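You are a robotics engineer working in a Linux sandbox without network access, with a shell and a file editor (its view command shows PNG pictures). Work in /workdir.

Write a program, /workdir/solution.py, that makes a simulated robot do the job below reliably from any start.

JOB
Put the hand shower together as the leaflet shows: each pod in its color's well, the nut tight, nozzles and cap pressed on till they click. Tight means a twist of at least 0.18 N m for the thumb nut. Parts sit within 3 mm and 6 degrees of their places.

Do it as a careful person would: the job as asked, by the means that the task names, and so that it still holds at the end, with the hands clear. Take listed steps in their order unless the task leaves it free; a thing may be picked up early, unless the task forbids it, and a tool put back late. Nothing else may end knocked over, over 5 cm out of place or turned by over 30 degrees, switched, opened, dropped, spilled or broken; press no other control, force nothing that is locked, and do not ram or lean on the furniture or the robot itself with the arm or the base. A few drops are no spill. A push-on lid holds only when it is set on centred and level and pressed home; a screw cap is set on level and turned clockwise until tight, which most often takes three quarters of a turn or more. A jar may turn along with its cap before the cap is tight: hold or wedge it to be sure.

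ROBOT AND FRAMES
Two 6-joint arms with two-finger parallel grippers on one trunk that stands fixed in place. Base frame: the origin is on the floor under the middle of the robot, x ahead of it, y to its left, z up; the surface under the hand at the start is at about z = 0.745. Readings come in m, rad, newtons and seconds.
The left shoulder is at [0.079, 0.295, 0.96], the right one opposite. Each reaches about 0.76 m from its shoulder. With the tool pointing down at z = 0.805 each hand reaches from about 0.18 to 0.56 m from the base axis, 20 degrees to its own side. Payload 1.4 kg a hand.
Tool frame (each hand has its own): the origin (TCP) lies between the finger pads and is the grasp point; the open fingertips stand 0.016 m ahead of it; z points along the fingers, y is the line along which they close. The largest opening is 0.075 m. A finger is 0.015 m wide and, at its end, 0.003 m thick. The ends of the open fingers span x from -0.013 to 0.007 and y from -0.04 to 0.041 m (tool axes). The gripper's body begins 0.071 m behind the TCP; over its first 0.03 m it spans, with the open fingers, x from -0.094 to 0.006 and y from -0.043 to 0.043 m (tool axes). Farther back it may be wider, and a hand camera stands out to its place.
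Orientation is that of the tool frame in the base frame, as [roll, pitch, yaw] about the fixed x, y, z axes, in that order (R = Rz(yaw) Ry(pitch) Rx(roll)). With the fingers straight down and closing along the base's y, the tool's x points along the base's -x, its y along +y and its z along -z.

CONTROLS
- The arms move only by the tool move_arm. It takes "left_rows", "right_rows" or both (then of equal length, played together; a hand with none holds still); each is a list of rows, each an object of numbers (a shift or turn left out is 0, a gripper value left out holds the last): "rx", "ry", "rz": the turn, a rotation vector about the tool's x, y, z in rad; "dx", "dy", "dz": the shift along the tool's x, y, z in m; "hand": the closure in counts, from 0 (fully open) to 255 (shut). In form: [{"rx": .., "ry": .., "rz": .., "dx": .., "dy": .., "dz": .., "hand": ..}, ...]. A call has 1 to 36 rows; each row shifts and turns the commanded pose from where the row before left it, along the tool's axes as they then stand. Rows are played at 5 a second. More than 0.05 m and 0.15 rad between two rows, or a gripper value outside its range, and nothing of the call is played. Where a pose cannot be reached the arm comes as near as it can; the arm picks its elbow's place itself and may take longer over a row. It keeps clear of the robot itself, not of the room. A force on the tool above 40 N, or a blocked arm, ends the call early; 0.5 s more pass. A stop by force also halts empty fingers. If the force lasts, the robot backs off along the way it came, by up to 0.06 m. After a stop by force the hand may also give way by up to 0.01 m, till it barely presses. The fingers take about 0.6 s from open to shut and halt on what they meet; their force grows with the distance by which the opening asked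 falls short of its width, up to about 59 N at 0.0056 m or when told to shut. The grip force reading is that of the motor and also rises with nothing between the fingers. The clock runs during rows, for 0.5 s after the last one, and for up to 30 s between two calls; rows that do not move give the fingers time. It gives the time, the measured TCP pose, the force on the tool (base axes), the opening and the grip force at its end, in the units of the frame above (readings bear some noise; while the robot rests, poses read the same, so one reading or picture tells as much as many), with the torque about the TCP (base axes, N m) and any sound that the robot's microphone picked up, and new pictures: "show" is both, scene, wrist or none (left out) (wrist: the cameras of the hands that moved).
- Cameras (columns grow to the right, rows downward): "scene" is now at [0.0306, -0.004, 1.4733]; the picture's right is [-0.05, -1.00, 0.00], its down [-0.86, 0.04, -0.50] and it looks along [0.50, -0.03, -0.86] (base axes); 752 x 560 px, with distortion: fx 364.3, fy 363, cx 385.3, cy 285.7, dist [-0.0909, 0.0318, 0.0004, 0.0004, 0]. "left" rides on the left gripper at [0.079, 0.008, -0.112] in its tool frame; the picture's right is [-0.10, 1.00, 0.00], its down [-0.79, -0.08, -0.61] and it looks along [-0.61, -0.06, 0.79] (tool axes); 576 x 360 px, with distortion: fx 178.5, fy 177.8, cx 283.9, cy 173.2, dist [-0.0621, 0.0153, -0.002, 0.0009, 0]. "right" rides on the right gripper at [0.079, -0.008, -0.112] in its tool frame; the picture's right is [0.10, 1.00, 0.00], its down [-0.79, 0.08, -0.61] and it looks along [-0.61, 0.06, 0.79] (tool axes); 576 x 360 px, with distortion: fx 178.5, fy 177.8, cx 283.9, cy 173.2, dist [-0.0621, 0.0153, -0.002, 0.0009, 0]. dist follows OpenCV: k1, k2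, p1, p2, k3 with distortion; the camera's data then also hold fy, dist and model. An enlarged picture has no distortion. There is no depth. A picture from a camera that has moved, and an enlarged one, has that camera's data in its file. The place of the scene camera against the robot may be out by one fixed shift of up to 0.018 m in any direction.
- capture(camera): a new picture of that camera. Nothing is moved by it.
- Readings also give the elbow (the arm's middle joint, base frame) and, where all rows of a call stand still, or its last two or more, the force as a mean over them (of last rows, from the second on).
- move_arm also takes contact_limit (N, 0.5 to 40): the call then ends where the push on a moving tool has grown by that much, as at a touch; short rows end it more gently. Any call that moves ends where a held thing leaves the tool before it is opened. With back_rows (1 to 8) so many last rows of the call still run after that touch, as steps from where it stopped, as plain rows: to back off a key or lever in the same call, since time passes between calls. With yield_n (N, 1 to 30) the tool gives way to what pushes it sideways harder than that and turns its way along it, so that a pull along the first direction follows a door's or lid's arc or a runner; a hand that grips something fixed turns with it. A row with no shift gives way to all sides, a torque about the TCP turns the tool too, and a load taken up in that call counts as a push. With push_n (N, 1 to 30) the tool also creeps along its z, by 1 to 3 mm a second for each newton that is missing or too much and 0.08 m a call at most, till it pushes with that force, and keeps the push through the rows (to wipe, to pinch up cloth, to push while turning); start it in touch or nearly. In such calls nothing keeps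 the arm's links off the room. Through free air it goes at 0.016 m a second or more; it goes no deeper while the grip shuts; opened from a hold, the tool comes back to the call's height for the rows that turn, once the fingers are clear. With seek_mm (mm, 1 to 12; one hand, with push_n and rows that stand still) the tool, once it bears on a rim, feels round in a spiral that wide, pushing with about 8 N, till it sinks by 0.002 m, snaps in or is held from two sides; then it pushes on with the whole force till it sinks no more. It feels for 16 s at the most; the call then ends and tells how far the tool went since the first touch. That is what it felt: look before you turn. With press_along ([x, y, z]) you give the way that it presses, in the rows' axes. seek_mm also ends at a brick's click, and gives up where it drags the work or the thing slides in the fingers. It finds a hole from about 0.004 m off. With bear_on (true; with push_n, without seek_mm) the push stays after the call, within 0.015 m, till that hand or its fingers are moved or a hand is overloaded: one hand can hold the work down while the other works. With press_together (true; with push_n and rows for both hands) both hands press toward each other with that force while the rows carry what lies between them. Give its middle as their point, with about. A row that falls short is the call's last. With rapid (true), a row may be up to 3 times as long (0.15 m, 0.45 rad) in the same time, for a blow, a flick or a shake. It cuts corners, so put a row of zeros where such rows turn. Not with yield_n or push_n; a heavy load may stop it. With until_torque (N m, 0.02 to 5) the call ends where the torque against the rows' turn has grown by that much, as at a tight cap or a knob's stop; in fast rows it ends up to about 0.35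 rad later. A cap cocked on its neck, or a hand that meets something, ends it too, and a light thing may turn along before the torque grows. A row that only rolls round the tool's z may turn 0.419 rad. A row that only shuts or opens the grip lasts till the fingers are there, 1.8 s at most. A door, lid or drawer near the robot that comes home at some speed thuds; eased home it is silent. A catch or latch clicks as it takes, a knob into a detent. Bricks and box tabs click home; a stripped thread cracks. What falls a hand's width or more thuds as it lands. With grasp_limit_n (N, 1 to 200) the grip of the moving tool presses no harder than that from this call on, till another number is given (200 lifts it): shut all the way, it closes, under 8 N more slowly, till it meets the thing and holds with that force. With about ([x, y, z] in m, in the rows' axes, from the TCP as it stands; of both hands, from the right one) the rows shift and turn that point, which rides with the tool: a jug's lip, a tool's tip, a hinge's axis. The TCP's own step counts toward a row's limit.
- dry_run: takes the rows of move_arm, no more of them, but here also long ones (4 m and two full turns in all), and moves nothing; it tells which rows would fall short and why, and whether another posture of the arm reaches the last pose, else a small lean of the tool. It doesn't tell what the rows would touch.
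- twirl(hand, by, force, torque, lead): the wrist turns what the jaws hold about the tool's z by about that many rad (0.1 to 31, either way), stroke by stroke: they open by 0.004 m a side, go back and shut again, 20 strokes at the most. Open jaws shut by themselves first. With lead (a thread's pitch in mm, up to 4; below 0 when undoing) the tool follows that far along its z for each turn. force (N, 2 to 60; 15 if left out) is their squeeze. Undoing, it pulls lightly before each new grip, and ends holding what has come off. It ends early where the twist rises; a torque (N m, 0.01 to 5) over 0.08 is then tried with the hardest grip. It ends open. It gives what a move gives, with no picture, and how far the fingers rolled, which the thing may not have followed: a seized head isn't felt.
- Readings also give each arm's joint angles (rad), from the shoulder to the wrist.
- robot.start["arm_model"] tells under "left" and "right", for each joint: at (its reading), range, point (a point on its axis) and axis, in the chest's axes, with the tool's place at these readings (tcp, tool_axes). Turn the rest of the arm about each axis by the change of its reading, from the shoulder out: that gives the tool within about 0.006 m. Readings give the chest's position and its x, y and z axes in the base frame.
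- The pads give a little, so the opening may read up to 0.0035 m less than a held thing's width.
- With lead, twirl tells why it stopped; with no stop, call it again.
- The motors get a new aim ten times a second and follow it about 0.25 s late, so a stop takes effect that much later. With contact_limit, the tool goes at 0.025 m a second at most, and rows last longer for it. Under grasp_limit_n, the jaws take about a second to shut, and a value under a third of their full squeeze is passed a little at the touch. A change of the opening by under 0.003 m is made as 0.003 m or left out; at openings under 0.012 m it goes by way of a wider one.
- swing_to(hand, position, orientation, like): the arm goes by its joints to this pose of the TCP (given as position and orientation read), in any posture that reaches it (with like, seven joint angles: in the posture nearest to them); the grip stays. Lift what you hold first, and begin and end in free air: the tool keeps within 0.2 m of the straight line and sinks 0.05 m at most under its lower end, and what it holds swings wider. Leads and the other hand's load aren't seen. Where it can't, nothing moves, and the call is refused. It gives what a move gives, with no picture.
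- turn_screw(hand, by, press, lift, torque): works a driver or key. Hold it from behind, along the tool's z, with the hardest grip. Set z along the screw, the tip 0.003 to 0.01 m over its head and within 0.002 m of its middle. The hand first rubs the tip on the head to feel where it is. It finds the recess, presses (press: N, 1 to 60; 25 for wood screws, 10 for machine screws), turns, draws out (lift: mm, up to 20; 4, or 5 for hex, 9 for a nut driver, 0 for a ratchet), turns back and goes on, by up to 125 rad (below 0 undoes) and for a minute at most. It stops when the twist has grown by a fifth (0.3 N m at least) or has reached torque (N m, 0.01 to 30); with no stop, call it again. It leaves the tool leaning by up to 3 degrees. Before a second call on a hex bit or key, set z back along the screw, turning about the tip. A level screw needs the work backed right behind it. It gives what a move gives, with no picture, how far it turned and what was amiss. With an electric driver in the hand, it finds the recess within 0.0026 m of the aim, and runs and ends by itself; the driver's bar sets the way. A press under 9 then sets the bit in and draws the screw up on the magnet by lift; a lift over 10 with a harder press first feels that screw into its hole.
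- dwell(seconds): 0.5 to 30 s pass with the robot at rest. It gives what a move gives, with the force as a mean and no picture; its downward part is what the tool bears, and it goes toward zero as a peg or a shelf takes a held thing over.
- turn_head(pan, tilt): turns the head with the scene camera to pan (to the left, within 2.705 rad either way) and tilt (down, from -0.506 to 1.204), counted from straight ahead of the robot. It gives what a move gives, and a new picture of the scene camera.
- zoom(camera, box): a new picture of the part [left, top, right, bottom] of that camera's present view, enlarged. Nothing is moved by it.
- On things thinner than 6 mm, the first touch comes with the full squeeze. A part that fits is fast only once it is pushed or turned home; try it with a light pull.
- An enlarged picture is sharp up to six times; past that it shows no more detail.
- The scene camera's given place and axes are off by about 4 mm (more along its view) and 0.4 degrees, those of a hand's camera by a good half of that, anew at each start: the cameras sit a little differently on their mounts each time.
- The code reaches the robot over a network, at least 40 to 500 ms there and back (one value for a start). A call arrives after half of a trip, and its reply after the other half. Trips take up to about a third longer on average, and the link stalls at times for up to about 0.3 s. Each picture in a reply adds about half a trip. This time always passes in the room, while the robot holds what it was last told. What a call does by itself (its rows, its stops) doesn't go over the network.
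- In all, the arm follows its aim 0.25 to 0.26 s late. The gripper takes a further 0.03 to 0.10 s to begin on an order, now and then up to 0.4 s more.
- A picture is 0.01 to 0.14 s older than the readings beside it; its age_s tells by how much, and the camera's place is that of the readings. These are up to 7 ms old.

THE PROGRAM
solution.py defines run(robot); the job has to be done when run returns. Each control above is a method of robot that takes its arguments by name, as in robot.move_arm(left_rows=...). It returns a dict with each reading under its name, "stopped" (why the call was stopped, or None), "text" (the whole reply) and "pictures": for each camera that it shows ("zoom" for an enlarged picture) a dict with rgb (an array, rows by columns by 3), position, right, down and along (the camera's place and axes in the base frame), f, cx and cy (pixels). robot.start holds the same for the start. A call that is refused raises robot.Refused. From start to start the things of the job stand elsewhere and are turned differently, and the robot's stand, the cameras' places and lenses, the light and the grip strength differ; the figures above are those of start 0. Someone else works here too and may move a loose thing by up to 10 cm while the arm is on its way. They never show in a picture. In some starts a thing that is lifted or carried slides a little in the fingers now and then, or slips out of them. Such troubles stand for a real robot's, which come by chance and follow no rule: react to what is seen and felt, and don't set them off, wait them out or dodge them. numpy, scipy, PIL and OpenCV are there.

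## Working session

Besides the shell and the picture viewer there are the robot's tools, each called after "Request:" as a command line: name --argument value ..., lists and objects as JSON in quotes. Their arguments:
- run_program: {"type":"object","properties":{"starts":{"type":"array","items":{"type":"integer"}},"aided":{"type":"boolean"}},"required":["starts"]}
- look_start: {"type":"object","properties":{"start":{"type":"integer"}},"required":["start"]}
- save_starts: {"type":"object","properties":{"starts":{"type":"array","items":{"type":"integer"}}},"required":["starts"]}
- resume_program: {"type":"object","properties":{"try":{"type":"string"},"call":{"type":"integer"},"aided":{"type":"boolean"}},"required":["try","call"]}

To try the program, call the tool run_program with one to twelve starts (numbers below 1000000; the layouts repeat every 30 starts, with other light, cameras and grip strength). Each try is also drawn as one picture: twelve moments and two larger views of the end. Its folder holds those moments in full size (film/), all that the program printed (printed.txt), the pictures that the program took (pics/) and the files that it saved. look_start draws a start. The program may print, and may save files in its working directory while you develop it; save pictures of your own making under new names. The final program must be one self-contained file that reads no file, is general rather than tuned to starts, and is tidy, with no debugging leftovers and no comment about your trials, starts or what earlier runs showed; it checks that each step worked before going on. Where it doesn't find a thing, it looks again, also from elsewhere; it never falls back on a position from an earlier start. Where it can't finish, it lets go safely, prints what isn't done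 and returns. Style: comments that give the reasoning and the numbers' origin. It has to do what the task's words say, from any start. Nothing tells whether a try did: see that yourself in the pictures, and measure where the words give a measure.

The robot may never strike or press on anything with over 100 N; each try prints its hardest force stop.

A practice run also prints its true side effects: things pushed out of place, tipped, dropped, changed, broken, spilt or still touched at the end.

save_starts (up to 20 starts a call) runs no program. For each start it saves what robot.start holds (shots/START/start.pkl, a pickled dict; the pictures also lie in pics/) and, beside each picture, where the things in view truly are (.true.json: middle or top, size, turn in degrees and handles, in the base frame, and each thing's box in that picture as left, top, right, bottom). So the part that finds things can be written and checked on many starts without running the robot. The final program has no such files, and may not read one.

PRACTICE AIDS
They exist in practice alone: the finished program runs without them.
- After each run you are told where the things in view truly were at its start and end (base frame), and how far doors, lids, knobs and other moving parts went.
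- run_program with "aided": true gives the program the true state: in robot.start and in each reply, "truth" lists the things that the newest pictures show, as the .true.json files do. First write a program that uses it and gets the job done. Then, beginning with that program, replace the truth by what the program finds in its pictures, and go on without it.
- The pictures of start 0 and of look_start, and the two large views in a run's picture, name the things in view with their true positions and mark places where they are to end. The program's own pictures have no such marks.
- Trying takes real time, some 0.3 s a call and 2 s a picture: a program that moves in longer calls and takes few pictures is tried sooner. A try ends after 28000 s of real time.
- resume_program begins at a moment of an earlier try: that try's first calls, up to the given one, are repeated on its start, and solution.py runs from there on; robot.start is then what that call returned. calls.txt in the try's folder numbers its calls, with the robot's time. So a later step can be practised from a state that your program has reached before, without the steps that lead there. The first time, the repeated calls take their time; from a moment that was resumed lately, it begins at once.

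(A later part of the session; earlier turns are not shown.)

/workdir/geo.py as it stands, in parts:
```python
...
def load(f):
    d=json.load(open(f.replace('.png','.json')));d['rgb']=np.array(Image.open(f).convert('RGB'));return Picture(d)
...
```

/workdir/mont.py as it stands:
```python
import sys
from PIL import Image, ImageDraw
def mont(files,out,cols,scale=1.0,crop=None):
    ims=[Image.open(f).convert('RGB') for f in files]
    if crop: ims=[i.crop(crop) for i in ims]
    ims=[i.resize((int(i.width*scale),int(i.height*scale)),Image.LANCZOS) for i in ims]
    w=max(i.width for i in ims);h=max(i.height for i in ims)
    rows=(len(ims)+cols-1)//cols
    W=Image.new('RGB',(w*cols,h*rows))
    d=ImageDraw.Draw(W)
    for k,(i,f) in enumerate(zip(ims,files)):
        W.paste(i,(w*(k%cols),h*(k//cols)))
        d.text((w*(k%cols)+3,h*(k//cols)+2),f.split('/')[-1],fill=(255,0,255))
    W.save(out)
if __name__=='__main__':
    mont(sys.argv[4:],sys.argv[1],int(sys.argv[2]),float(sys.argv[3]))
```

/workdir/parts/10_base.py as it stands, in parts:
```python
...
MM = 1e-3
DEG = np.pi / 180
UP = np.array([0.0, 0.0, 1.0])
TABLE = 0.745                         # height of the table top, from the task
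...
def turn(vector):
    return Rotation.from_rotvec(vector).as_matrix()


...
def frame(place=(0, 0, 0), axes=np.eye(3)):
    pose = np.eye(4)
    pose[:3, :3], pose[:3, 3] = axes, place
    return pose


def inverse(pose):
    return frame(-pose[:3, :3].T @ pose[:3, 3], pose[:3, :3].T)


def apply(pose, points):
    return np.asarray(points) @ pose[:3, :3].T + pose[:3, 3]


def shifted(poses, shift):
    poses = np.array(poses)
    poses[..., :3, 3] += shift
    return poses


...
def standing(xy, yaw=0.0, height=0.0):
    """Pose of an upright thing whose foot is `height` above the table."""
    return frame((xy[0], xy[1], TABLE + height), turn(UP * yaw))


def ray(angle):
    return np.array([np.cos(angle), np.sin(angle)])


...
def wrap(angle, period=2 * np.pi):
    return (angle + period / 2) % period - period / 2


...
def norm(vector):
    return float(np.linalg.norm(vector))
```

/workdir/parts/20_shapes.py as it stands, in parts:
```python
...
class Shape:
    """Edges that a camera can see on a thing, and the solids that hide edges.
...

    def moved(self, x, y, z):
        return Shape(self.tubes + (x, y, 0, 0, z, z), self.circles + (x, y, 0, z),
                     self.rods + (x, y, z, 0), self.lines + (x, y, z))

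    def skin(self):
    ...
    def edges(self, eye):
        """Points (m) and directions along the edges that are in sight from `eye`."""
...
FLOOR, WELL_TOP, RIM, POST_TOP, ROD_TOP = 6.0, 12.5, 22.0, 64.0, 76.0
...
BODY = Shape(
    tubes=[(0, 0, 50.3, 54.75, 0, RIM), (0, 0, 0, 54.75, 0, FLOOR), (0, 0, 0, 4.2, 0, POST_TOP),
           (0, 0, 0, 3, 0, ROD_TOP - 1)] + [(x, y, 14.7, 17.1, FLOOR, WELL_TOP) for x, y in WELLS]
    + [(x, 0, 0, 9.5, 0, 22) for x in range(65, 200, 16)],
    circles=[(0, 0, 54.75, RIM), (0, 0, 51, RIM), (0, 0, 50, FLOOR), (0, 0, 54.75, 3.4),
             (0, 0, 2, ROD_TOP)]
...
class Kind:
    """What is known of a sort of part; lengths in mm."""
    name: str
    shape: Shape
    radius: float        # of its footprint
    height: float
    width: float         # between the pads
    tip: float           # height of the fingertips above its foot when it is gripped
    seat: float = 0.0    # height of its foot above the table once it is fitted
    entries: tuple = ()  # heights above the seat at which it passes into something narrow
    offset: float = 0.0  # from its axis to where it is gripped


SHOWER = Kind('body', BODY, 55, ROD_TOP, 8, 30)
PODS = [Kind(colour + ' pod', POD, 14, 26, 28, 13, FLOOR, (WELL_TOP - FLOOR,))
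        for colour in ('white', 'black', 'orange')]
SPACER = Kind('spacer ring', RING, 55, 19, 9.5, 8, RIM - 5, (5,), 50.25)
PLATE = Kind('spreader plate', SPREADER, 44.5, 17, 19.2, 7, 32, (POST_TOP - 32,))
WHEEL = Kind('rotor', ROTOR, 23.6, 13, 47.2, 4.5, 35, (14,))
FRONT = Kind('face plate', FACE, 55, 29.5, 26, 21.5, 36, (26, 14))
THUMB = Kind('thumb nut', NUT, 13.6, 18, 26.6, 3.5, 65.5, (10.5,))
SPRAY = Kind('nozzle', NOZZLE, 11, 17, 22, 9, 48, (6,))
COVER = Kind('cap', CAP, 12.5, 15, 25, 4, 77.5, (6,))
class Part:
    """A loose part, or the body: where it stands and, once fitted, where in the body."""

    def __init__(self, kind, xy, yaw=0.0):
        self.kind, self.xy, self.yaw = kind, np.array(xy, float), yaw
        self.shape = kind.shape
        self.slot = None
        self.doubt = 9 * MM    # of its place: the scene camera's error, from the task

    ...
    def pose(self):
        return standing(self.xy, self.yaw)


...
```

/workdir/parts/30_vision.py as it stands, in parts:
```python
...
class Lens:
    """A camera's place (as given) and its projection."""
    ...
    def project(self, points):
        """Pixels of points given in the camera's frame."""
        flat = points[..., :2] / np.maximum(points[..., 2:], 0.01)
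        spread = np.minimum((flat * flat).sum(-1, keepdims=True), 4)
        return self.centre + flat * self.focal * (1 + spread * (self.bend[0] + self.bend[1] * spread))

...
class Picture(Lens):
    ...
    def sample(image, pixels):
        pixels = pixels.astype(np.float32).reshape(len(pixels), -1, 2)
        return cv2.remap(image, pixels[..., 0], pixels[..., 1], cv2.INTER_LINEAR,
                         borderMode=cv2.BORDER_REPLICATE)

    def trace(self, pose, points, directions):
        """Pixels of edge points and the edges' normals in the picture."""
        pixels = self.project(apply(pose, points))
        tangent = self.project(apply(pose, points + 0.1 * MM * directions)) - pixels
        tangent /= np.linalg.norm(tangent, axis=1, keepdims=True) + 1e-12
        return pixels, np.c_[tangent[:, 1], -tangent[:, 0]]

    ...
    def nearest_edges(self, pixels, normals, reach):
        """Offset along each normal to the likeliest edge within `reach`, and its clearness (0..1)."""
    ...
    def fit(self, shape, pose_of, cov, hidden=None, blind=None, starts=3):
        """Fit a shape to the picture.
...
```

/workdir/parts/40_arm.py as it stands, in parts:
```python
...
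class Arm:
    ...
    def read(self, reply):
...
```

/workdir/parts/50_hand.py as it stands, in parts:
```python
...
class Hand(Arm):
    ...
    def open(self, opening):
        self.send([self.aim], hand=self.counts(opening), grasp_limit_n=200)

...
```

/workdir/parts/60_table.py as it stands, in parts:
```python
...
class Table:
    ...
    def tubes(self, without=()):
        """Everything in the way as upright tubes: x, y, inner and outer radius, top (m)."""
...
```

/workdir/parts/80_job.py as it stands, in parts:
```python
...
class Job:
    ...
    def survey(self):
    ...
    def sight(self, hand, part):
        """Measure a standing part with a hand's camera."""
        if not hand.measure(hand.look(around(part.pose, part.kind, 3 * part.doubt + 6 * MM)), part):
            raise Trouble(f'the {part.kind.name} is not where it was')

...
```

```bash
cd /workdir; ls runs | tail -13; ls -la runs/019*/
```

```text
018_start35
019_start60
019_start61
019_start63
019_start66
019_start67
019_start72
019_start73
019_start77
019_start80
019_start83
019_start85
019_start88
runs/019_start60/:
total 10324
drwxr-xr-x  5 agent agent    4096 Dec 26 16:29 .
drwxr-xr-x 48 agent agent    4096 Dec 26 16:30 ..
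-rw-r--r--  1 agent agent     172 Jan  1  1970 calls.txt
drwxr-xr-x  2 agent agent    4096 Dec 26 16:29 film
-rw-r--r--  1 agent agent  973761 Jan  1  1970 film.png
drwxr-xr-x  2 agent agent    4096 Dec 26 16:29 fit
-rw-r--r--  1 agent agent     146 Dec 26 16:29 log.txt
-rw-r--r--  1 agent agent    6488 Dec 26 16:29 moves.pkl
drwxr-xr-x  2 agent agent    4096 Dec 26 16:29 pics
-rw-r--r--  1 agent agent       0 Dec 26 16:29 printed.txt
-rw-r--r--  1 agent agent   71008 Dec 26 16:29 solution.py
-rw-r--r--  1 agent agent 9484621 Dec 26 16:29 survey.pkl

runs/019_start61/:
total 10360
drwxr-xr-x  5 agent agent    4096 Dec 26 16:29 .
drwxr-xr-x 48 agent agent    4096 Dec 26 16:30 ..
-rw-r--r--  1 agent agent     171 Jan  1  1970 calls.txt
drwxr-xr-x  2 agent agent    4096 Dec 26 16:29 film
-rw-r--r--  1 agent agent 1009738 Jan  1  1970 film.png
drwxr-xr-x  2 agent agent    4096 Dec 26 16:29 fit
-rw-r--r--  1 agent agent     145 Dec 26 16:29 log.txt
-rw-r--r--  1 agent agent    6488 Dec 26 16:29 moves.pkl
drwxr-xr-x  2 agent agent    4096 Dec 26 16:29 pics
-rw-r--r--  1 agent agent       0 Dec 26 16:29 printed.txt
-rw-r--r--  1 agent agent   71008 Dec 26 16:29 solution.py
-rw-r--r--  1 agent agent 9484621 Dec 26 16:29 survey.pkl

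runs/019_start63/:
total 10308
drwxr-xr-x  5 agent agent    4096 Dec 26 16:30 .
drwxr-xr-x 48 agent agent    4096 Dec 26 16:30 ..
-rw-r--r--  1 agent agent     167 Jan  1  1970 calls.txt
drwxr-xr-x  2 agent agent    4096 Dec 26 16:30 film
-rw-r--r--  1 agent agent  956017 Jan  1  1970 film.png
drwxr-xr-x  2 agent agent    4096 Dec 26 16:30 fit
-rw-r--r--  1 agent agent     145 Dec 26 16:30 log.txt
-rw-r--r--  1 agent agent    5720 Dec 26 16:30 moves.pkl
drwxr-xr-x  2 agent agent    4096 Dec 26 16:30 pics
-rw-r--r--  1 agent agent       0 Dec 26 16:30 printed.txt
-rw-r--r--  1 agent agent   71008 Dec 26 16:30 solution.py
-rw-r--r--  1 agent agent 9484621 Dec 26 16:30 survey.pkl

runs/019_start66/:
total 10300
drwxr-xr-x  5 agent agent    4096 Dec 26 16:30 .
drwxr-xr-x 48 agent agent    4096 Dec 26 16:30 ..
-rw-r--r--  1 agent agent     167 Jan  1  1970 calls.txt
drwxr-xr-x  2 agent agent    4096 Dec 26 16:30 film
-rw-r--r--  1 agent agent  949047 Jan  1  1970 film.png
drwxr-xr-x  2 agent agent    4096 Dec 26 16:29 fit
-rw-r--r--  1 agent agent     145 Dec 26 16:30 log.txt
-rw-r--r--  1 agent agent    6008 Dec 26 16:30 moves.pkl
drwxr-xr-x  2 agent agent    4096 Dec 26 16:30 pics
-rw-r--r--  1 agent agent       0 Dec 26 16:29 printed.txt
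-rw-r--r--  1 agent agent   71008 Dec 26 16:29 solution.py
-rw-r--r--  1 agent agent 9484621 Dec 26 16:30 survey.pkl

runs/019_start67/:
total 10300
drwxr-xr-x  5 agent agent    4096 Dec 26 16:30 .
drwxr-xr-x 48 agent agent    4096 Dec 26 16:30 ..
-rw-r--r--  1 agent agent     167 Jan  1  1970 calls.txt
drwxr-xr-x  2 agent agent    4096 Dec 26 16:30 film
-rw-r--r--  1 agent agent  948747 Jan  1  1970 film.png
drwxr-xr-x  2 agent agent    4096 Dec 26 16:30 fit
-rw-r--r--  1 agent agent     145 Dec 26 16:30 log.txt
-rw-r--r--  1 agent agent    5624 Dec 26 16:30 moves.pkl
drwxr-xr-x  2 agent agent    4096 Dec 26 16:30 pics
-rw-r--r--  1 agent agent       0 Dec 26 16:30 printed.txt
-rw-r--r--  1 agent agent   71008 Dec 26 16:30 solution.py
-rw-r--r--  1 agent agent 9484621 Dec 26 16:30 survey.pkl

runs/019_start72/:
total 10312
drwxr-xr-x  5 agent agent    4096 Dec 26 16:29 .
drwxr-xr-x 48 agent agent    4096 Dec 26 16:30 ..
-rw-r--r--  1 agent agent     167 Jan  1  1970 calls.txt
drwxr-xr-x  2 agent agent    4096 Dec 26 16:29 film
-rw-r--r--  1 agent agent  958535 Jan  1  1970 film.png
drwxr-xr-x  2 agent agent    4096 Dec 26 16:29 fit
-rw-r--r--  1 agent agent     145 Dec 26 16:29 log.txt
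-rw-r--r--  1 agent agent    5528 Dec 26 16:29 moves.pkl
drwxr-xr-x  2 agent agent    4096 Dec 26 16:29 pics
-rw-r--r--  1 agent agent       0 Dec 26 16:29 printed.txt
-rw-r--r--  1 agent agent   71008 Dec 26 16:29 solution.py
-rw-r--r--  1 agent agent 9484621 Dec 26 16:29 survey.pkl

runs/019_start73/:
total 10300
drwxr-xr-x  5 agent agent    4096 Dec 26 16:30 .
drwxr-xr-x 48 agent agent    4096 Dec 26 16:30 ..
-rw-r--r--  1 agent agent     167 Jan  1  1970 calls.txt
drwxr-xr-x  2 agent agent    4096 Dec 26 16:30 film
-rw-r--r--  1 agent agent  946946 Jan  1  1970 film.png
drwxr-xr-x  2 agent agent    4096 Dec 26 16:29 fit
-rw-r--r--  1 agent agent     145 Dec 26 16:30 log.txt
-rw-r--r--  1 agent agent    5816 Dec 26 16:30 moves.pkl
drwxr-xr-x  2 agent agent    4096 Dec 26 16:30 pics
-rw-r--r--  1 agent agent       0 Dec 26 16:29 printed.txt
-rw-r--r--  1 agent agent   71008 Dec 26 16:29 solution.py
-rw-r--r--  1 agent agent 9484621 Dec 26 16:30 survey.pkl

runs/019_start77/:
total 12856
drwxr-xr-x  5 agent agent     4096 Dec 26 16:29 .
drwxr-xr-x 48 agent agent     4096 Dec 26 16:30 ..
-rw-r--r--  1 agent agent      201 Jan  1  1970 calls.txt
drwxr-xr-x  2 agent agent     4096 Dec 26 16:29 film
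-rw-r--r--  1 agent agent  1032424 Jan  1  1970 film.png
drwxr-xr-x  2 agent agent     4096 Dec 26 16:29 fit
-rw-r--r--  1 agent agent      145 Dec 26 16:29 log.txt
-rw-r--r--  1 agent agent     6392 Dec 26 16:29 moves.pkl
drwxr-xr-x  2 agent agent     4096 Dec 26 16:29 pics
-rw-r--r--  1 agent agent        0 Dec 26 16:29 printed.txt
-rw-r--r--  1 agent agent    71008 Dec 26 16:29 solution.py
-rw-r--r--  1 agent agent 12016573 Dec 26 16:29 survey.pkl

runs/019_start80/:
total 10340
drwxr-xr-x  5 agent agent    4096 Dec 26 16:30 .
drwxr-xr-x 48 agent agent    4096 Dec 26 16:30 ..
-rw-r--r--  1 agent agent     167 Jan  1  1970 calls.txt
drwxr-xr-x  2 agent agent    4096 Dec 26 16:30 film
-rw-r--r--  1 agent agent  991090 Jan  1  1970 film.png
drwxr-xr-x  2 agent agent    4096 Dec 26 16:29 fit
-rw-r--r--  1 agent agent     146 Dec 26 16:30 log.txt
-rw-r--r--  1 agent agent    5816 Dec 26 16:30 moves.pkl
drwxr-xr-x  2 agent agent    4096 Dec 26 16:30 pics
-rw-r--r--  1 agent agent       0 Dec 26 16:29 printed.txt
-rw-r--r--  1 agent agent   71008 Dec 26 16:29 solution.py
-rw-r--r--  1 agent agent 9484621 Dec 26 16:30 survey.pkl

runs/019_start83/:
total 12828
drwxr-xr-x  5 agent agent     4096 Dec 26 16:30 .
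drwxr-xr-x 48 agent agent     4096 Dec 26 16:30 ..
-rw-r--r--  1 agent agent      202 Jan  1  1970 calls.txt
drwxr-xr-x  2 agent agent     4096 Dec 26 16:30 film
-rw-r--r--  1 agent agent  1006753 Jan  1  1970 film.png
drwxr-xr-x  2 agent agent     4096 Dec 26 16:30 fit
-rw-r--r--  1 agent agent      145 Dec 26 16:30 log.txt
-rw-r--r--  1 agent agent     6488 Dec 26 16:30 moves.pkl
drwxr-xr-x  2 agent agent     4096 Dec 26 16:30 pics
-rw-r--r--  1 agent agent        0 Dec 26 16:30 printed.txt
-rw-r--r--  1 agent agent    71008 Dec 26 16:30 solution.py
-rw-r--r--  1 agent agent 12016573 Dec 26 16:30 survey.pkl

runs/019_start85/:
total 10348
drwxr-xr-x  5 agent agent    4096 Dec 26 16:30 .
drwxr-xr-x 48 agent agent    4096 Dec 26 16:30 ..
-rw-r--r--  1 agent agent     169 Jan  1  1970 calls.txt
drwxr-xr-x  2 agent agent    4096 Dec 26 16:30 film
-rw-r--r--  1 agent agent  997418 Jan  1  1970 film.png
drwxr-xr-x  2 agent agent    4096 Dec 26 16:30 fit
-rw-r--r--  1 agent agent     146 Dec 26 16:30 log.txt
-rw-r--r--  1 agent agent    5912 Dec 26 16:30 moves.pkl
drwxr-xr-x  2 agent agent    4096 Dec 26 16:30 pics
-rw-r--r--  1 agent agent       0 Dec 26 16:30 printed.txt
-rw-r--r--  1 agent agent   71008 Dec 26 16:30 solution.py
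-rw-r--r--  1 agent agent 9484621 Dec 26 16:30 survey.pkl

runs/019_start88/:
total 10300
drwxr-xr-x  5 agent agent    4096 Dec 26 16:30 .
drwxr-xr-x 48 agent agent    4096 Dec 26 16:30 ..
-rw-r--r--  1 agent agent     170 Jan  1  1970 calls.txt
drwxr-xr-x  2 agent agent    4096 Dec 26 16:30 film
-rw-r--r--  1 agent agent  947185 Jan  1  1970 film.png
drwxr-xr-x  2 agent agent    4096 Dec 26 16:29 fit
-rw-r--r--  1 agent agent     145 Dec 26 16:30 log.txt
-rw-r--r--  1 agent agent    5912 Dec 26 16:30 moves.pkl
drwxr-xr-x  2 agent agent    4096 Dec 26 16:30 pics
-rw-r--r--  1 agent agent       0 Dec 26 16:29 printed.txt
-rw-r--r--  1 agent agent   71008 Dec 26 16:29 solution.py
-rw-r--r--  1 agent agent 9484621 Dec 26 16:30 survey.pkl
```

```bash
cd /workdir; cat > dev/s1.py <<'E'
import glob,pickle,sys
exec(''.join(open(f).read() for f in sorted(glob.glob('parts/*.py'))))
AREA=np.array([(0.15,-0.7),(0.95,0.7)])
def overview(shots):
    lenses=[Lens(s) for s in shots];eye=lenses[0].pose[:3,3]
    rows,cols=np.round(np.ptp(AREA,axis=0)/MM).astype(int)
    pts=np.dstack([*np.meshgrid(AREA[1,0]-np.arange(rows)*MM,AREA[1,1]-np.arange(cols)*MM,indexing='ij'),np.full((rows,cols),TABLE)])
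    rgb=np.zeros((rows,cols,3),np.float32);tot=np.zeros((rows,cols),np.float32)
    for s,l in zip(shots,lenses):
        px=l.project(apply(inverse(l.pose),pts)).astype(np.float32)
        w=np.clip(np.minimum(px,l.size-1-px).min(2),0,10)
        rgb+=w[...,None]*cv2.remap(s['rgb'],px[...,0],px[...,1],cv2.INTER_LINEAR);tot+=w
    return rgb/np.maximum(tot,1e-6)[...,None]
for f in sorted(glob.glob('runs/019*/survey.pkl')):
    d=pickle.load(open(f,'rb'));n=f.split('/')[1][9:]
    cv2.imwrite(f'v/ov{n}.png',overview(d['tiles'])[...,::-1].astype(np.uint8));cv2.imwrite(f'v/oh{n}.png',overview(d['hands'])[...,::-1].astype(np.uint8))
E
./py dev/s1.py; python3 mont.py v/m.png 3 0.46 v/ov{60,61,63,66,67,72,73,77,80,83,85,88}.png
```

```text
(no output)
```

View /workdir/v/m.png

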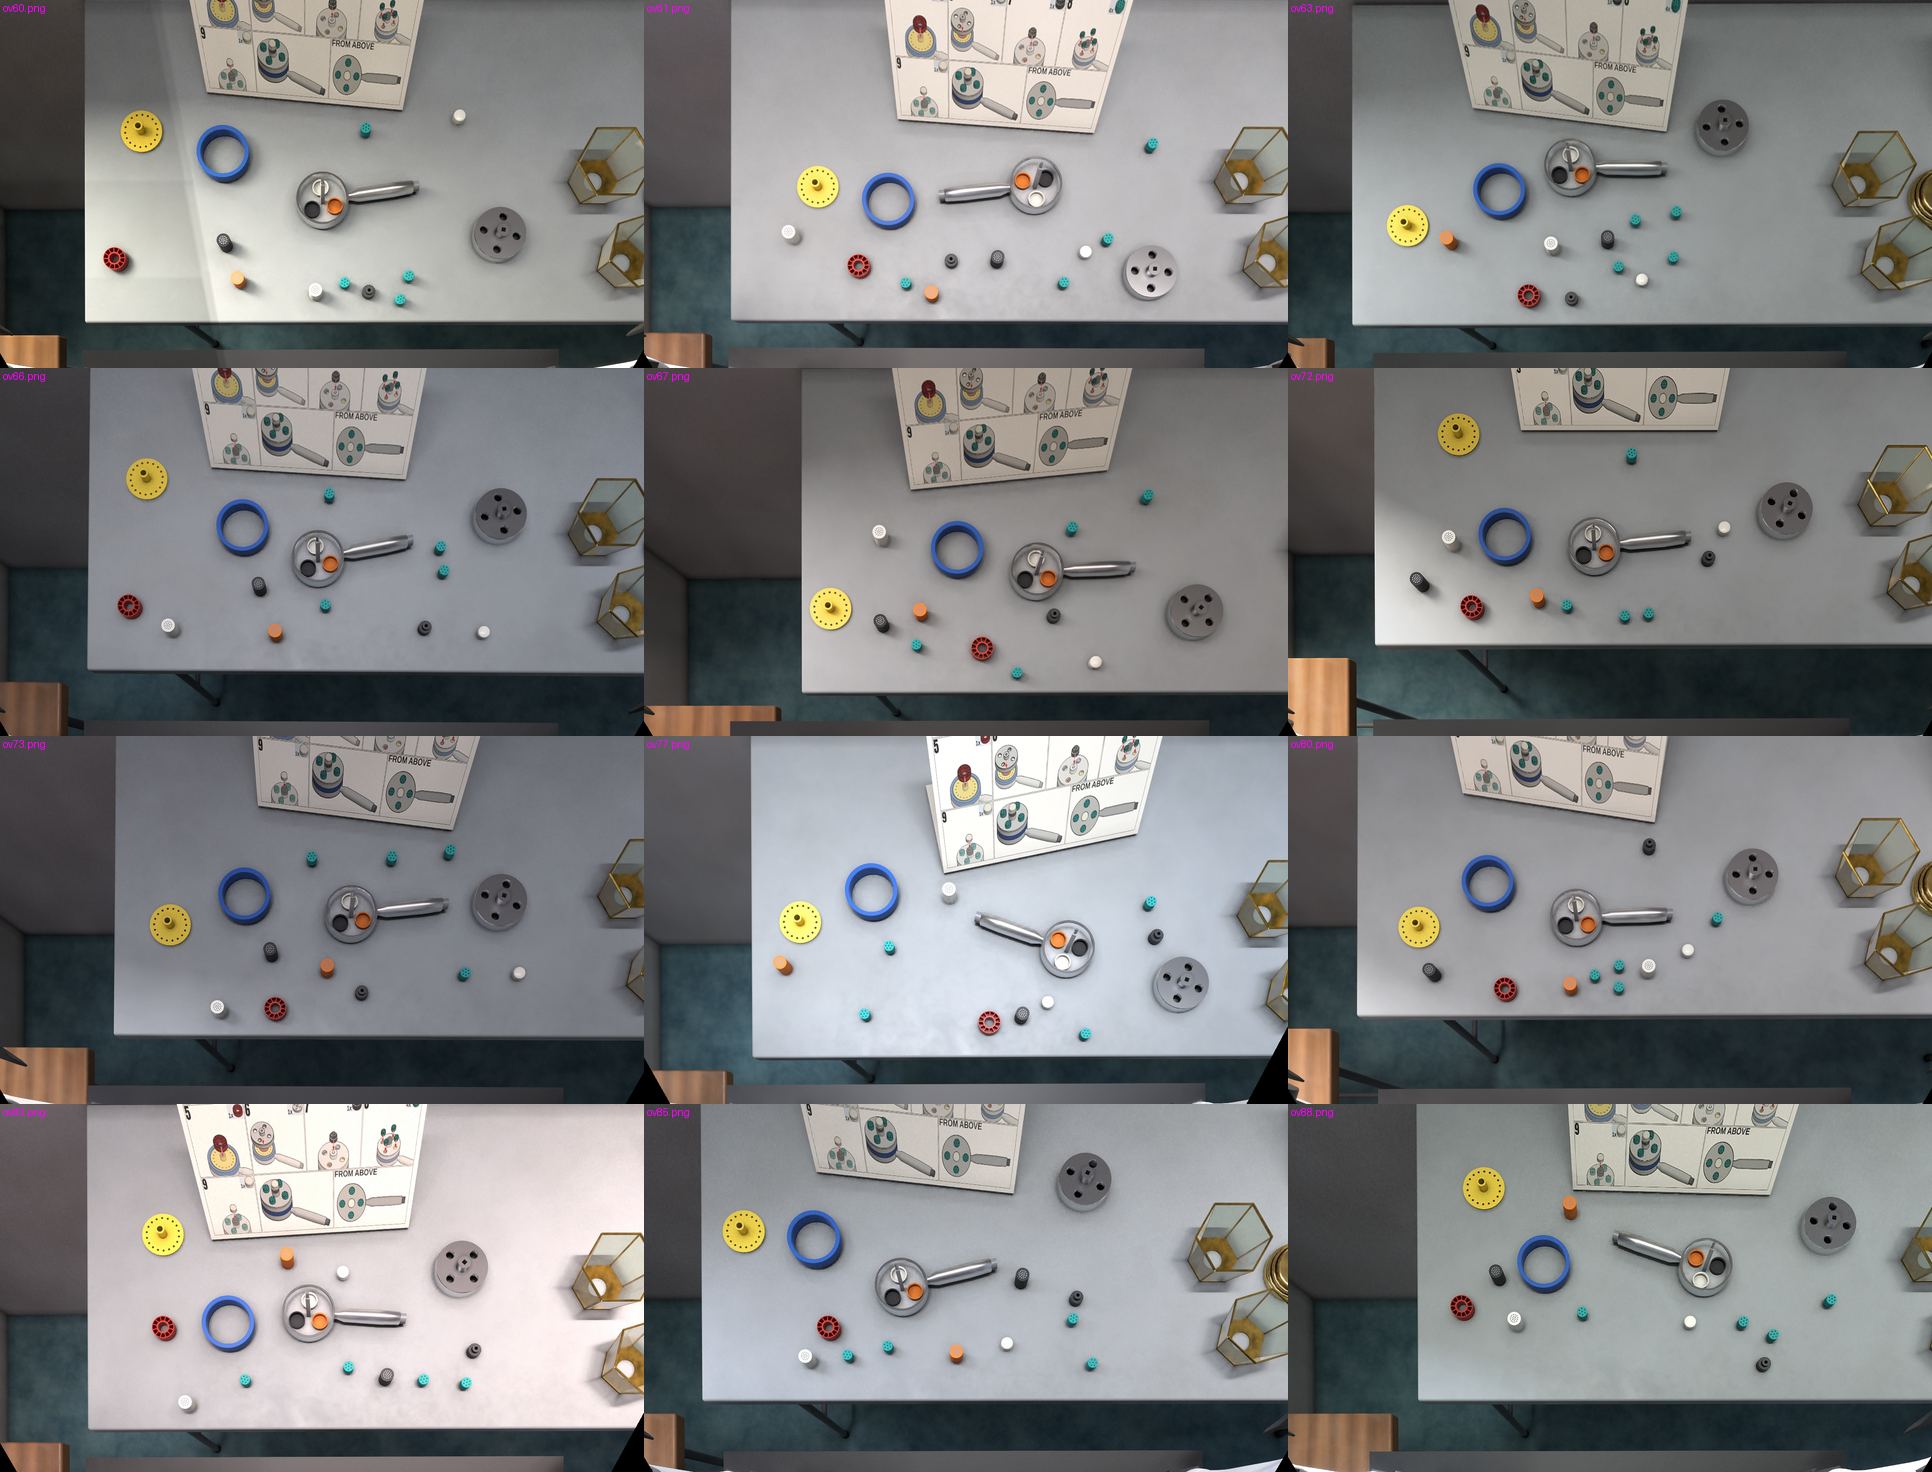

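```bash
cd /workdir; cat > dev/s2.py <<'E'
import glob,pickle,cv2,numpy as np
rows=[]
for n in (60,66,73,77,83,61):
    d=pickle.load(open(f'runs/019_start{n}/survey.pkl','rb'));im=cv2.imread(f'v/ov{n}.png');eye=np.array(d['scene']['position']);r=[]
    seen=set()
    for t in d['truth']:
        if t['name'] in seen or t['name'] in('glass shade','leaflet','spacer ring','spreader plate'): continue
        seen.add(t['name']);c=np.array(t['centre'])
        if 'body' in t['name']: c[:2]-=0.0745*np.array([np.cos(np.radians(t['yaw'])),np.sin(np.radians(t['yaw']))]);c[2]=.76
        p=eye+(c-eye)*(0.745-eye[2])/(c[2]-eye[2]);u,v=int((0.7-p[1])*1e3),int((0.95-p[0])*1e3)
        h=75 if t['size'][0]>.1 else 33
        r.append(cv2.resize(im[v-h:v+h,u-h:u+h],(198,198),interpolation=cv2.INTER_CUBIC))
    rows.append(np.hstack(r))
cv2.imwrite('v/m.png',np.vstack(rows))
E
./py dev/s2.py
```

```text
(no output)
```

View /workdir/v/m.png

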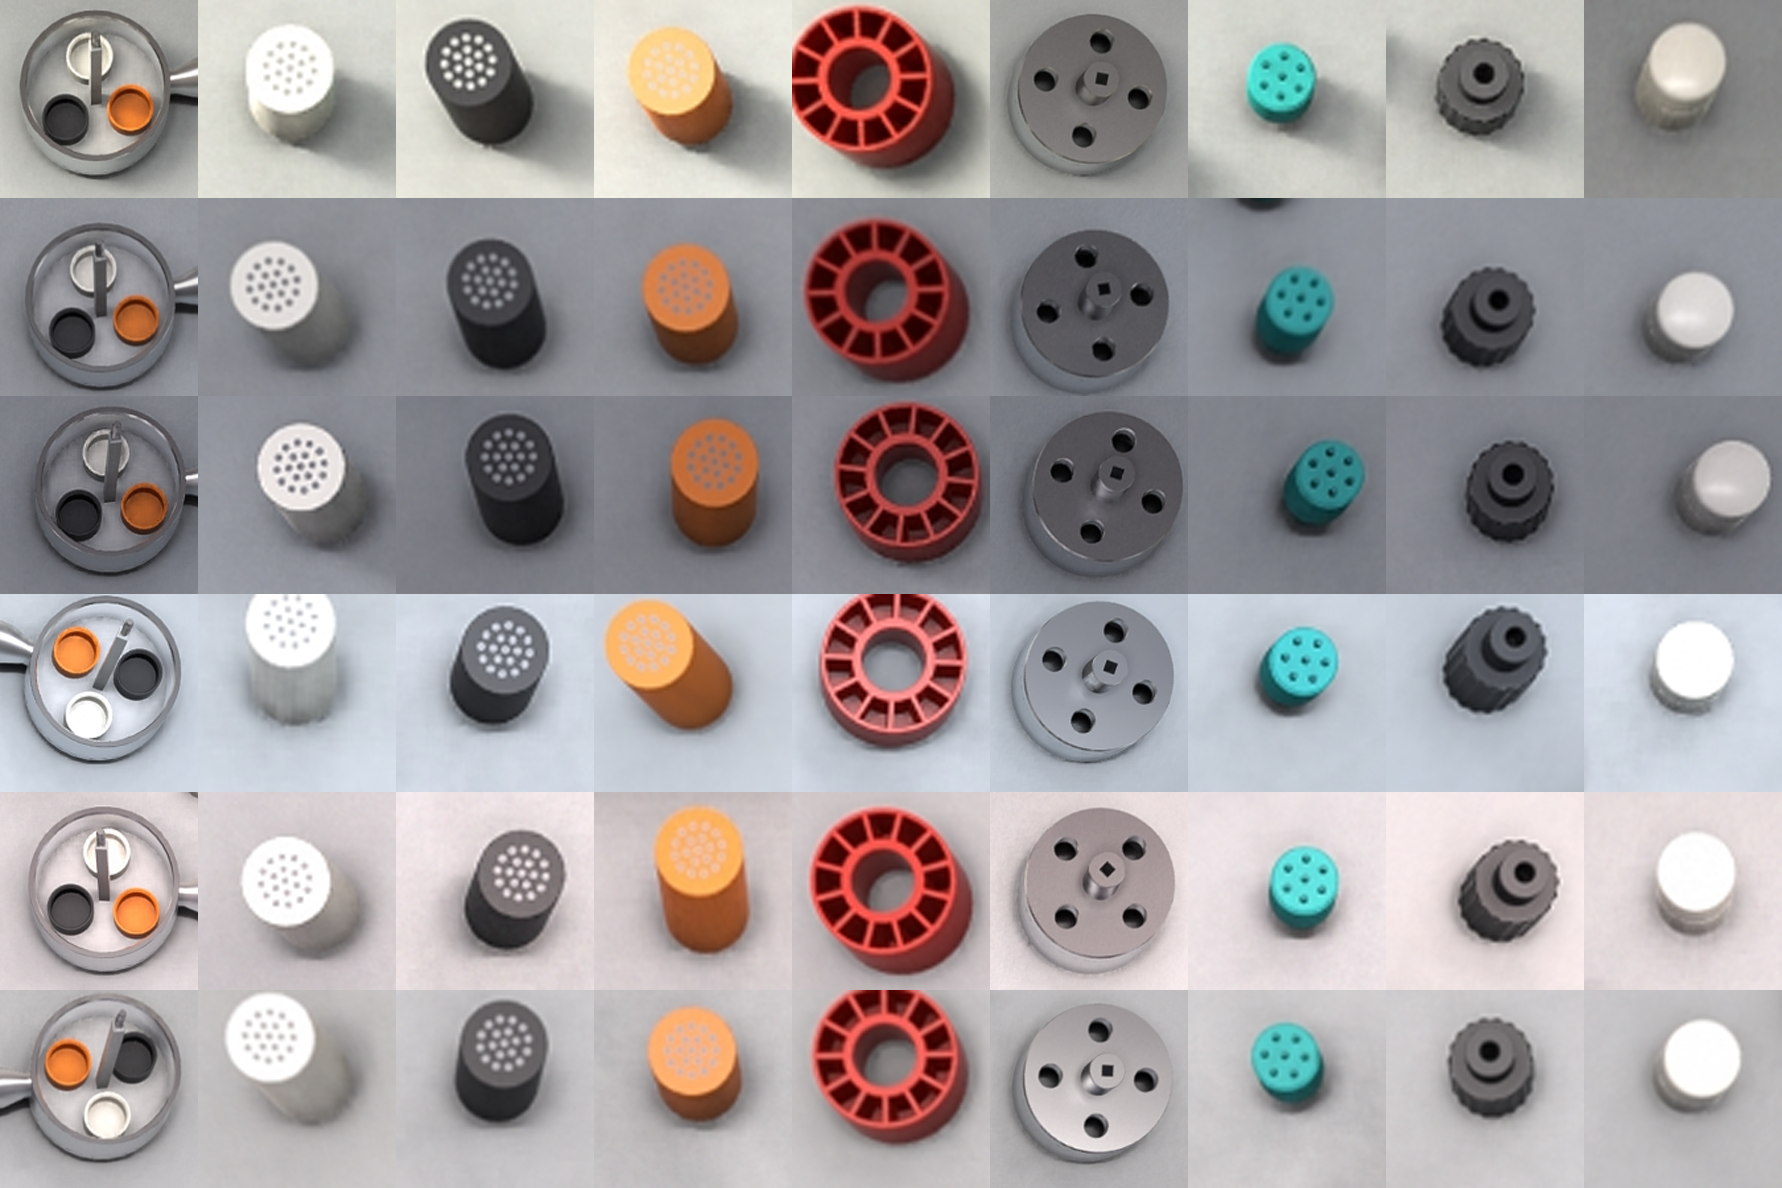

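```bash
cd /workdir; cat > parts/35_overview.py <<'E'
# ---------------------------------------------------------------- finding things on the table

class Overview(Picture):
    """Pictures taken from one place, redrawn as if the camera looked straight down.

    A pixel is a millimetre of the table, and level circles are round wherever they lie.
    """
    NEAR_RIGHT, FAR_LEFT = np.array([0.15, -0.7]), np.array([0.95, 0.7])     # beyond all reach

    def __init__(self, shots, correction=np.eye(4)):
        lenses = [Lens(shot) for shot in shots]
        self.eye = (correction @ lenses[0].pose)[:3, 3]
        rows, columns = np.round((self.FAR_LEFT - self.NEAR_RIGHT) / MM).astype(int)
        ground = self.place(np.dstack(np.meshgrid(np.arange(columns), np.arange(rows))))
        ground = np.dstack([ground, np.full((rows, columns), TABLE)])
        rgb, cover = np.zeros((rows, columns, 3), np.float32), np.zeros((rows, columns, 1), np.float32)
        for shot, lens in zip(shots, lenses):
            pixels = lens.project(apply(inverse(correction @ lens.pose), ground)).astype(np.float32)
            weight = np.minimum(pixels, lens.size - 1 - pixels).min(2, keepdims=True).clip(0, 10)
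            rgb += weight * cv2.remap(shot['rgb'], pixels, None, cv2.INTER_LINEAR)
            cover += weight
        cy, cx = (self.FAR_LEFT - self.eye[:2]) / MM
        super().__init__(dict(rgb=rgb / np.maximum(cover, 1e-6), position=self.eye, cx=cx, cy=cy,
                              right=(0, -1, 0), down=(-1, 0, 0), along=(0, 0, -1),
                              f=(self.eye[2] - TABLE) / MM))

    def place(self, pixels, height=0.0):
        """The places (x, y) of what is seen at these pixels, if it is `height` above the table."""
        on_table = self.FAR_LEFT - np.asarray(pixels)[..., ::-1] * MM
        return on_table + (self.eye[:2] - on_table) * height / (self.eye[2] - TABLE)

    def rounds(self, radius, height, count):
        """The places where a level circle (mm) is likeliest to lie."""
        radius = radius / (1 - height * MM / (self.eye[2] - TABLE))
        x, y = np.meshgrid(*[np.arange(-int(radius) - 4, int(radius) + 5)] * 2)
        band = np.exp(-((np.hypot(x, y) - radius) / (1 + radius / 50)) ** 2)
        doubled = ray(2 * np.arctan2(y, x)) * band / band.sum()
        score = sum(cv2.filter2D(self.grain[..., i], -1, doubled[i]) for i in (0, 1))
        rows, columns = np.nonzero((score >= cv2.dilate(score, np.ones((15, 15)))) & (score > 0.15))
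        best = np.argsort(-score[rows, columns])[:count]
        return self.place(np.c_[columns[best], rows[best]], height * MM)

    def agreement(self, part):
        """How well the picture's edges run along a part's, as it is thought to stand."""
        pose = inverse(self.pose) @ part.pose
        pixels, normals = self.trace(pose, *part.shape.edges(inverse(pose)[:3, 3]))
        return self.nearest_edges(pixels, normals, 2)[1].mean()

    def candidates(self, kind, shape):
        """Parts of a kind that may be standing in the picture, each with how well it fits."""
        radius, height = shape.rim()
        for xy in self.rounds(radius, height, 6 if kind.radius > 20 else 24):
            part = Part(kind, xy, shape=shape)
            if self.off_colour(inverse(self.pose) @ part.pose, part) > 1:
                continue
            if kind.symmetry:
                yaws = np.arange(0, 360 / kind.symmetry, 2) * DEG
                part.yaw = max(yaws, key=lambda yaw: self.agreement(Part(kind, xy, yaw, shape)))

            def pose_of(x, part=part):
                # The camera's own height is not exact; that shifts a thing along the line of sight.
                along = x[3] * (part.pose[:3, 3] - self.eye)
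                return inverse(self.pose) @ shifted(standing(part.xy + x[:2], part.yaw + x[2]), along)

            match = self.fit(shape, pose_of, np.diag([1.5 * MM, 1.5 * MM, 2 * DEG, 0.012]) ** 2, starts=1)
            part.xy, part.yaw = part.xy + match.x[:2], part.yaw + match.x[2]
            yield match.quality, part


E
python3 - <<'E'
import re
p='/workdir/parts/20_shapes.py';s=open(p).read()
s=s.replace('''    def moved(self, x, y, z):
        return Shape(self.tubes + (x, y, 0, 0, z, z), self.circles + (x, y, 0, z),
                     self.rods + (x, y, z, 0), self.lines + (x, y, z))
''','''    def moved(self, x, y, z, yaw=0.0):
        shape = Shape() + self
        for field in vars(shape).values():
            field[..., :2] = field[..., :2] @ turn(UP * yaw)[:2, :2].T + (x, y)
        shape.tubes[:, 4:] += z
        shape.circles[:, 3] += z
        shape.rods[..., 2] += z
        shape.lines[..., 2] += z
        return shape

    def rim(self):
        """Radius and height of the highest of the wide circles."""
        wide = self.circles[self.circles[:, 2] > 0.95 * self.circles[:, 2].max()]
        return wide[wide[:, 3].argmax(), 2:]
''')
s=s.replace('''    offset: float = 0.0  # from its axis to where it is gripped
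''','''    offset: float = 0.0  # from its axis to where it is gripped
    symmetry: int = 0    # in how many yaws it looks the same; 0 if it is round
''')
s=s.replace("SHOWER = Kind('body', BODY, 55, ROD_TOP, 8, 30)","SHOWER = Kind('body', BODY, 55, ROD_TOP, 8, 30, symmetry=1)")
s=s.replace("36, (26, 14))","36, (26, 14), symmetry=4)")
s=s.replace('''    def __init__(self, kind, xy, yaw=0.0):
        self.kind, self.xy, self.yaw = kind, np.array(xy, float), yaw
        self.shape = kind.shape
''','''    def __init__(self, kind, xy, yaw=0.0, shape=None):
        self.kind, self.xy, self.yaw = kind, np.array(xy, float), yaw
        self.shape = shape or kind.shape
''')
open(p,'w').write(s)
p='/workdir/parts/30_vision.py';s=open(p).read()
s=s.replace('''    def trace(self, pose, points, directions):''','''    def tint(self, pose, radii, height):
        """The typical colour on level circles (mm) round a pose given in the camera's frame."""
        circle = ray(np.arange(24) * np.pi / 12).T
        points = np.array([(*radius * point, height) for radius in radii for point in circle]) * MM
        return np.median(self.sample(self.rgb, self.project(apply(pose, points)))[:, 0], axis=0) + 5

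    def off_colour(self, pose, part):
        return 0

    def trace(self, pose, points, directions):''')
open(p,'w').write(s)
E
cat > dev/s3.py <<'E'
import glob,pickle,sys,time
exec(''.join(open(f).read() for f in sorted(glob.glob('parts/*.py'))))
np.set_printoptions(precision=2,suppress=True,linewidth=200)
K={'body':SHOWER,'white':PODS[0],'black':PODS[1],'orange':PODS[2],'spacer':SPACER,'spreader':PLATE,'rotor':WHEEL,'face':FRONT,'nozzle':SPRAY,'nut':THUMB,'cap':COVER}
def truths(d):
    out=[]
    for t in d['truth']:
        for w,k in K.items():
            if w in t['name']:
                p=Part(k,t['centre'][:2],t['yaw']*DEG)
                if k is SHOWER: p.xy-=0.0745*ray(p.yaw)
                out.append(p)
    return out
if __name__=='__main__':
  R={k.name:[] for k in K.values()}
  for f in sorted(glob.glob('runs/019*/survey.pkl')):
    d=pickle.load(open(f,'rb'));t0=time.time();ov=Overview(d['tiles']);T=truths(d);t1=time.time()
    for k in K.values():
        for q,p in ov.candidates(k,k.shape):
            near=min(T,key=lambda t:norm(t.xy-p.xy));dist=norm(near.xy-p.xy)
            r,h=k.shape.rim();pose=inverse(ov.pose)@p.pose
            c=ov.tint(pose,(r-3,r-1.5),h)/ov.tint(pose,(r+16,r+22),h/2)
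            R[k.name].append((near.kind.name if dist<0.025 else 'none',q,c,(p.xy-near.xy)*1e3,wrap(p.yaw-near.yaw,2*np.pi/max(1,k.symmetry))/DEG,f[14:16],p.xy))
    print(f,t1-t0,time.time()-t1,ov.faint)
  pickle.dump(R,open('v/R.pkl','wb'))
  for n,L in R.items():
    good=[l for l in L if l[0]==n];print('==',n,len(good),'q',np.sort([l[1] for l in good])[[0,1,len(good)//2,-1]])
    C=np.array([l[2] for l in good]);print('   bright',np.sort(C.mean(1))[[0,len(C)//2,-1]],'chroma',np.median(C/C.mean(1)[:,None],0),'+-',np.abs(C/C.mean(1)[:,None]-np.median(C/C.mean(1)[:,None],0)).max(0), 'yaw',np.abs([l[4] for l in good]).max() if n in('body','face plate') else '')
    for o in sorted({l[0] for l in L}-{n}): print('     ',o,np.sort([l[1] for l in L if l[0]==o])[::-1][:3],end='')
    print()
E
./py dev/s3.py
```

```text
runs/019_start60/survey.pkl 0.9451353549957275 12.534618616104126 1.8000726342201234
runs/019_start61/survey.pkl 0.8565073013305664 12.28239893913269 1.5261064648628235
runs/019_start63/survey.pkl 0.7642772197723389 12.001093864440918 1.589440131187439
runs/019_start66/survey.pkl 0.7606205940246582 11.978521585464478 1.5351949691772462
runs/019_start67/survey.pkl 0.7439925670623779 11.67363715171814 1.5
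runs/019_start72/survey.pkl 0.8187503814697266 11.054656505584717 1.5
runs/019_start73/survey.pkl 0.7120325565338135 11.164647340774536 1.5
runs/019_start77/survey.pkl 0.9412291049957275 10.83906602859497 1.5
runs/019_start80/survey.pkl 0.7658905982971191 13.312025308609009 1.5
runs/019_start83/survey.pkl 1.1237995624542236 13.664616346359253 2.030761766433716
runs/019_start85/survey.pkl 0.8762683868408203 13.847683906555176 2.1154839515686037
runs/019_start88/survey.pkl 0.8396904468536377 13.64484453201294 1.927604115009308
== body 24 q [0.23 0.25 0.56 0.64]
   bright [0.6  0.73 0.84] chroma [1.01 0.99 1.  ] +- [0.04 0.01 0.03] yaw 150.9156753557027
      face plate [0.24 0.23 0.22]      none [0.15]      spacer ring [0.23 0.23 0.22]
== white pod 16 q [0.23 0.29 0.59 0.71]
   bright [0.62 1.32 1.67] chroma [1.02 1.   0.98] +- [0.04 0.02 0.04] yaw 
      black pod [0.92 0.92 0.92]      body [0.45 0.41 0.41]      cap [0.41 0.4  0.38]      face plate [0.37 0.36 0.32]      none [0.49 0.48 0.47]      nozzle [0.38 0.36 0.33]      orange pod [0.93 0.92 0.91]      rotor [0.5  0.43]      spreader plate [0.26 0.26 0.24]      thumb nut [0.49 0.48 0.48]
== black pod 23 q [0.19 0.27 0.9  0.92]
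   bright [0.25 0.41 0.55] chroma [1.   0.99 1.01] +- [0.04 0.01 0.03] yaw 
      body [0.45 0.41 0.41]      cap [0.41 0.4  0.38]      face plate [0.37 0.36 0.32]      none [0.49 0.48 0.47]      nozzle [0.38 0.36 0.33]      orange pod [0.93 0.92 0.91]      rotor [0.5  0.43]      spreader plate [0.26 0.26 0.24]      thumb nut [0.49 0.48 0.48]      white pod [0.71 0.71 0.68]
== orange pod 18 q [0.21 0.3  0.88 0.93]
   bright [0.45 0.91 0.98] chroma [1.53 0.95 0.54] +- [0.55 0.1  0.48] yaw 
      black pod [0.92 0.92 0.92]      body [0.45 0.41 0.41]      cap [0.41 0.4  0.38]      face plate [0.37 0.36 0.32]      none [0.49 0.48 0.47]      nozzle [0.38 0.36 0.33]      rotor [0.5  0.43]      spreader plate [0.26 0.26 0.24]      thumb nut [0.49 0.48 0.48]      white pod [0.71 0.71 0.68]
== spacer ring 25 q [0.23 0.3  0.38 0.76]
   bright [0.41 0.59 0.79] chroma [0.68 0.9  1.41] +- [0.17 0.2  0.26] yaw 
      body [0.51 0.51 0.5 ]      face plate [0.45 0.44 0.43]      none [0.24 0.21]
== spreader plate 12 q [0.84 0.86 0.91 0.94]
   bright [1.02 1.11 1.14] chroma [1.32 1.17 0.51] +- [0.11 0.08 0.11] yaw 
      body [0.37 0.36 0.36]      none [0.57 0.35 0.35]      rotor [0.21]      spacer ring [0.58 0.58 0.56]
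== rotor 20 q [0.26 0.3  0.7  0.75]
   bright [0.21 0.45 0.61] chroma [1.67 0.69 0.64] +- [0.49 0.25 0.24] yaw 
      black pod [0.26 0.25 0.23]      none [0.4 0.4 0.4]      orange pod [0.29 0.21 0.2 ]      white pod [0.23 0.2  0.2 ]
== face plate 20 q [0.17 0.18 0.59 0.67]
   bright [0.62 0.7  1.  ] chroma [1.02 0.99 0.99] +- [0.02 0.01 0.01] yaw 41.23985210764254
      body [0.42 0.4  0.39]      spacer ring [0.43 0.42 0.42]
== nozzle 57 q [0.24 0.3  0.71 0.79]
   bright [0.38 0.81 0.86] chroma [0.51 1.26 1.23] +- [0.21 0.11 0.1 ] yaw 
      black pod [0.5  0.5  0.49]      body [0.53 0.38 0.37]      cap [0.45 0.45 0.45]      face plate [0.37 0.24 0.24]      none [0.53 0.51 0.5 ]      orange pod [0.54 0.53 0.52]      rotor [0.7  0.65 0.6 ]      spreader plate [0.33 0.32 0.3 ]      thumb nut [0.54 0.53 0.52]      white pod [0.54 0.52 0.52]
== thumb nut 13 q [0.41 0.69 0.76 0.81]
   bright [0.36 0.5  0.55] chroma [1.01 0.99 1.  ] +- [0.01 0.01 0.02] yaw 
      black pod [0.53 0.49 0.48]      body [0.34 0.33 0.33]      cap [0.47 0.45 0.4 ]      face plate [0.5  0.46 0.45]      none [0.49 0.46 0.45]      nozzle [0.44 0.43 0.4 ]      orange pod [0.45 0.44 0.42]      rotor [0.4  0.4  0.39]      spreader plate [0.36 0.35 0.35]      white pod [0.49 0.45 0.45]
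== cap 12 q [0.69 0.72 0.76 0.79]
   bright [1.13 1.42 1.55] chroma [1.04 1.01 0.96] +- [0.06 0.01 0.05] yaw 
      black pod [0.47 0.47 0.46]      body [0.6  0.52 0.51]      face plate [0.63 0.59 0.53]      none [0.55 0.54 0.53]      nozzle [0.53 0.53 0.53]      orange pod [0.48 0.47 0.47]      rotor [0.54 0.52 0.48]      spreader plate [0.36 0.3  0.29]      thumb nut [0.57 0.52 0.5 ]      white pod [0.45 0.44 0.43]
```

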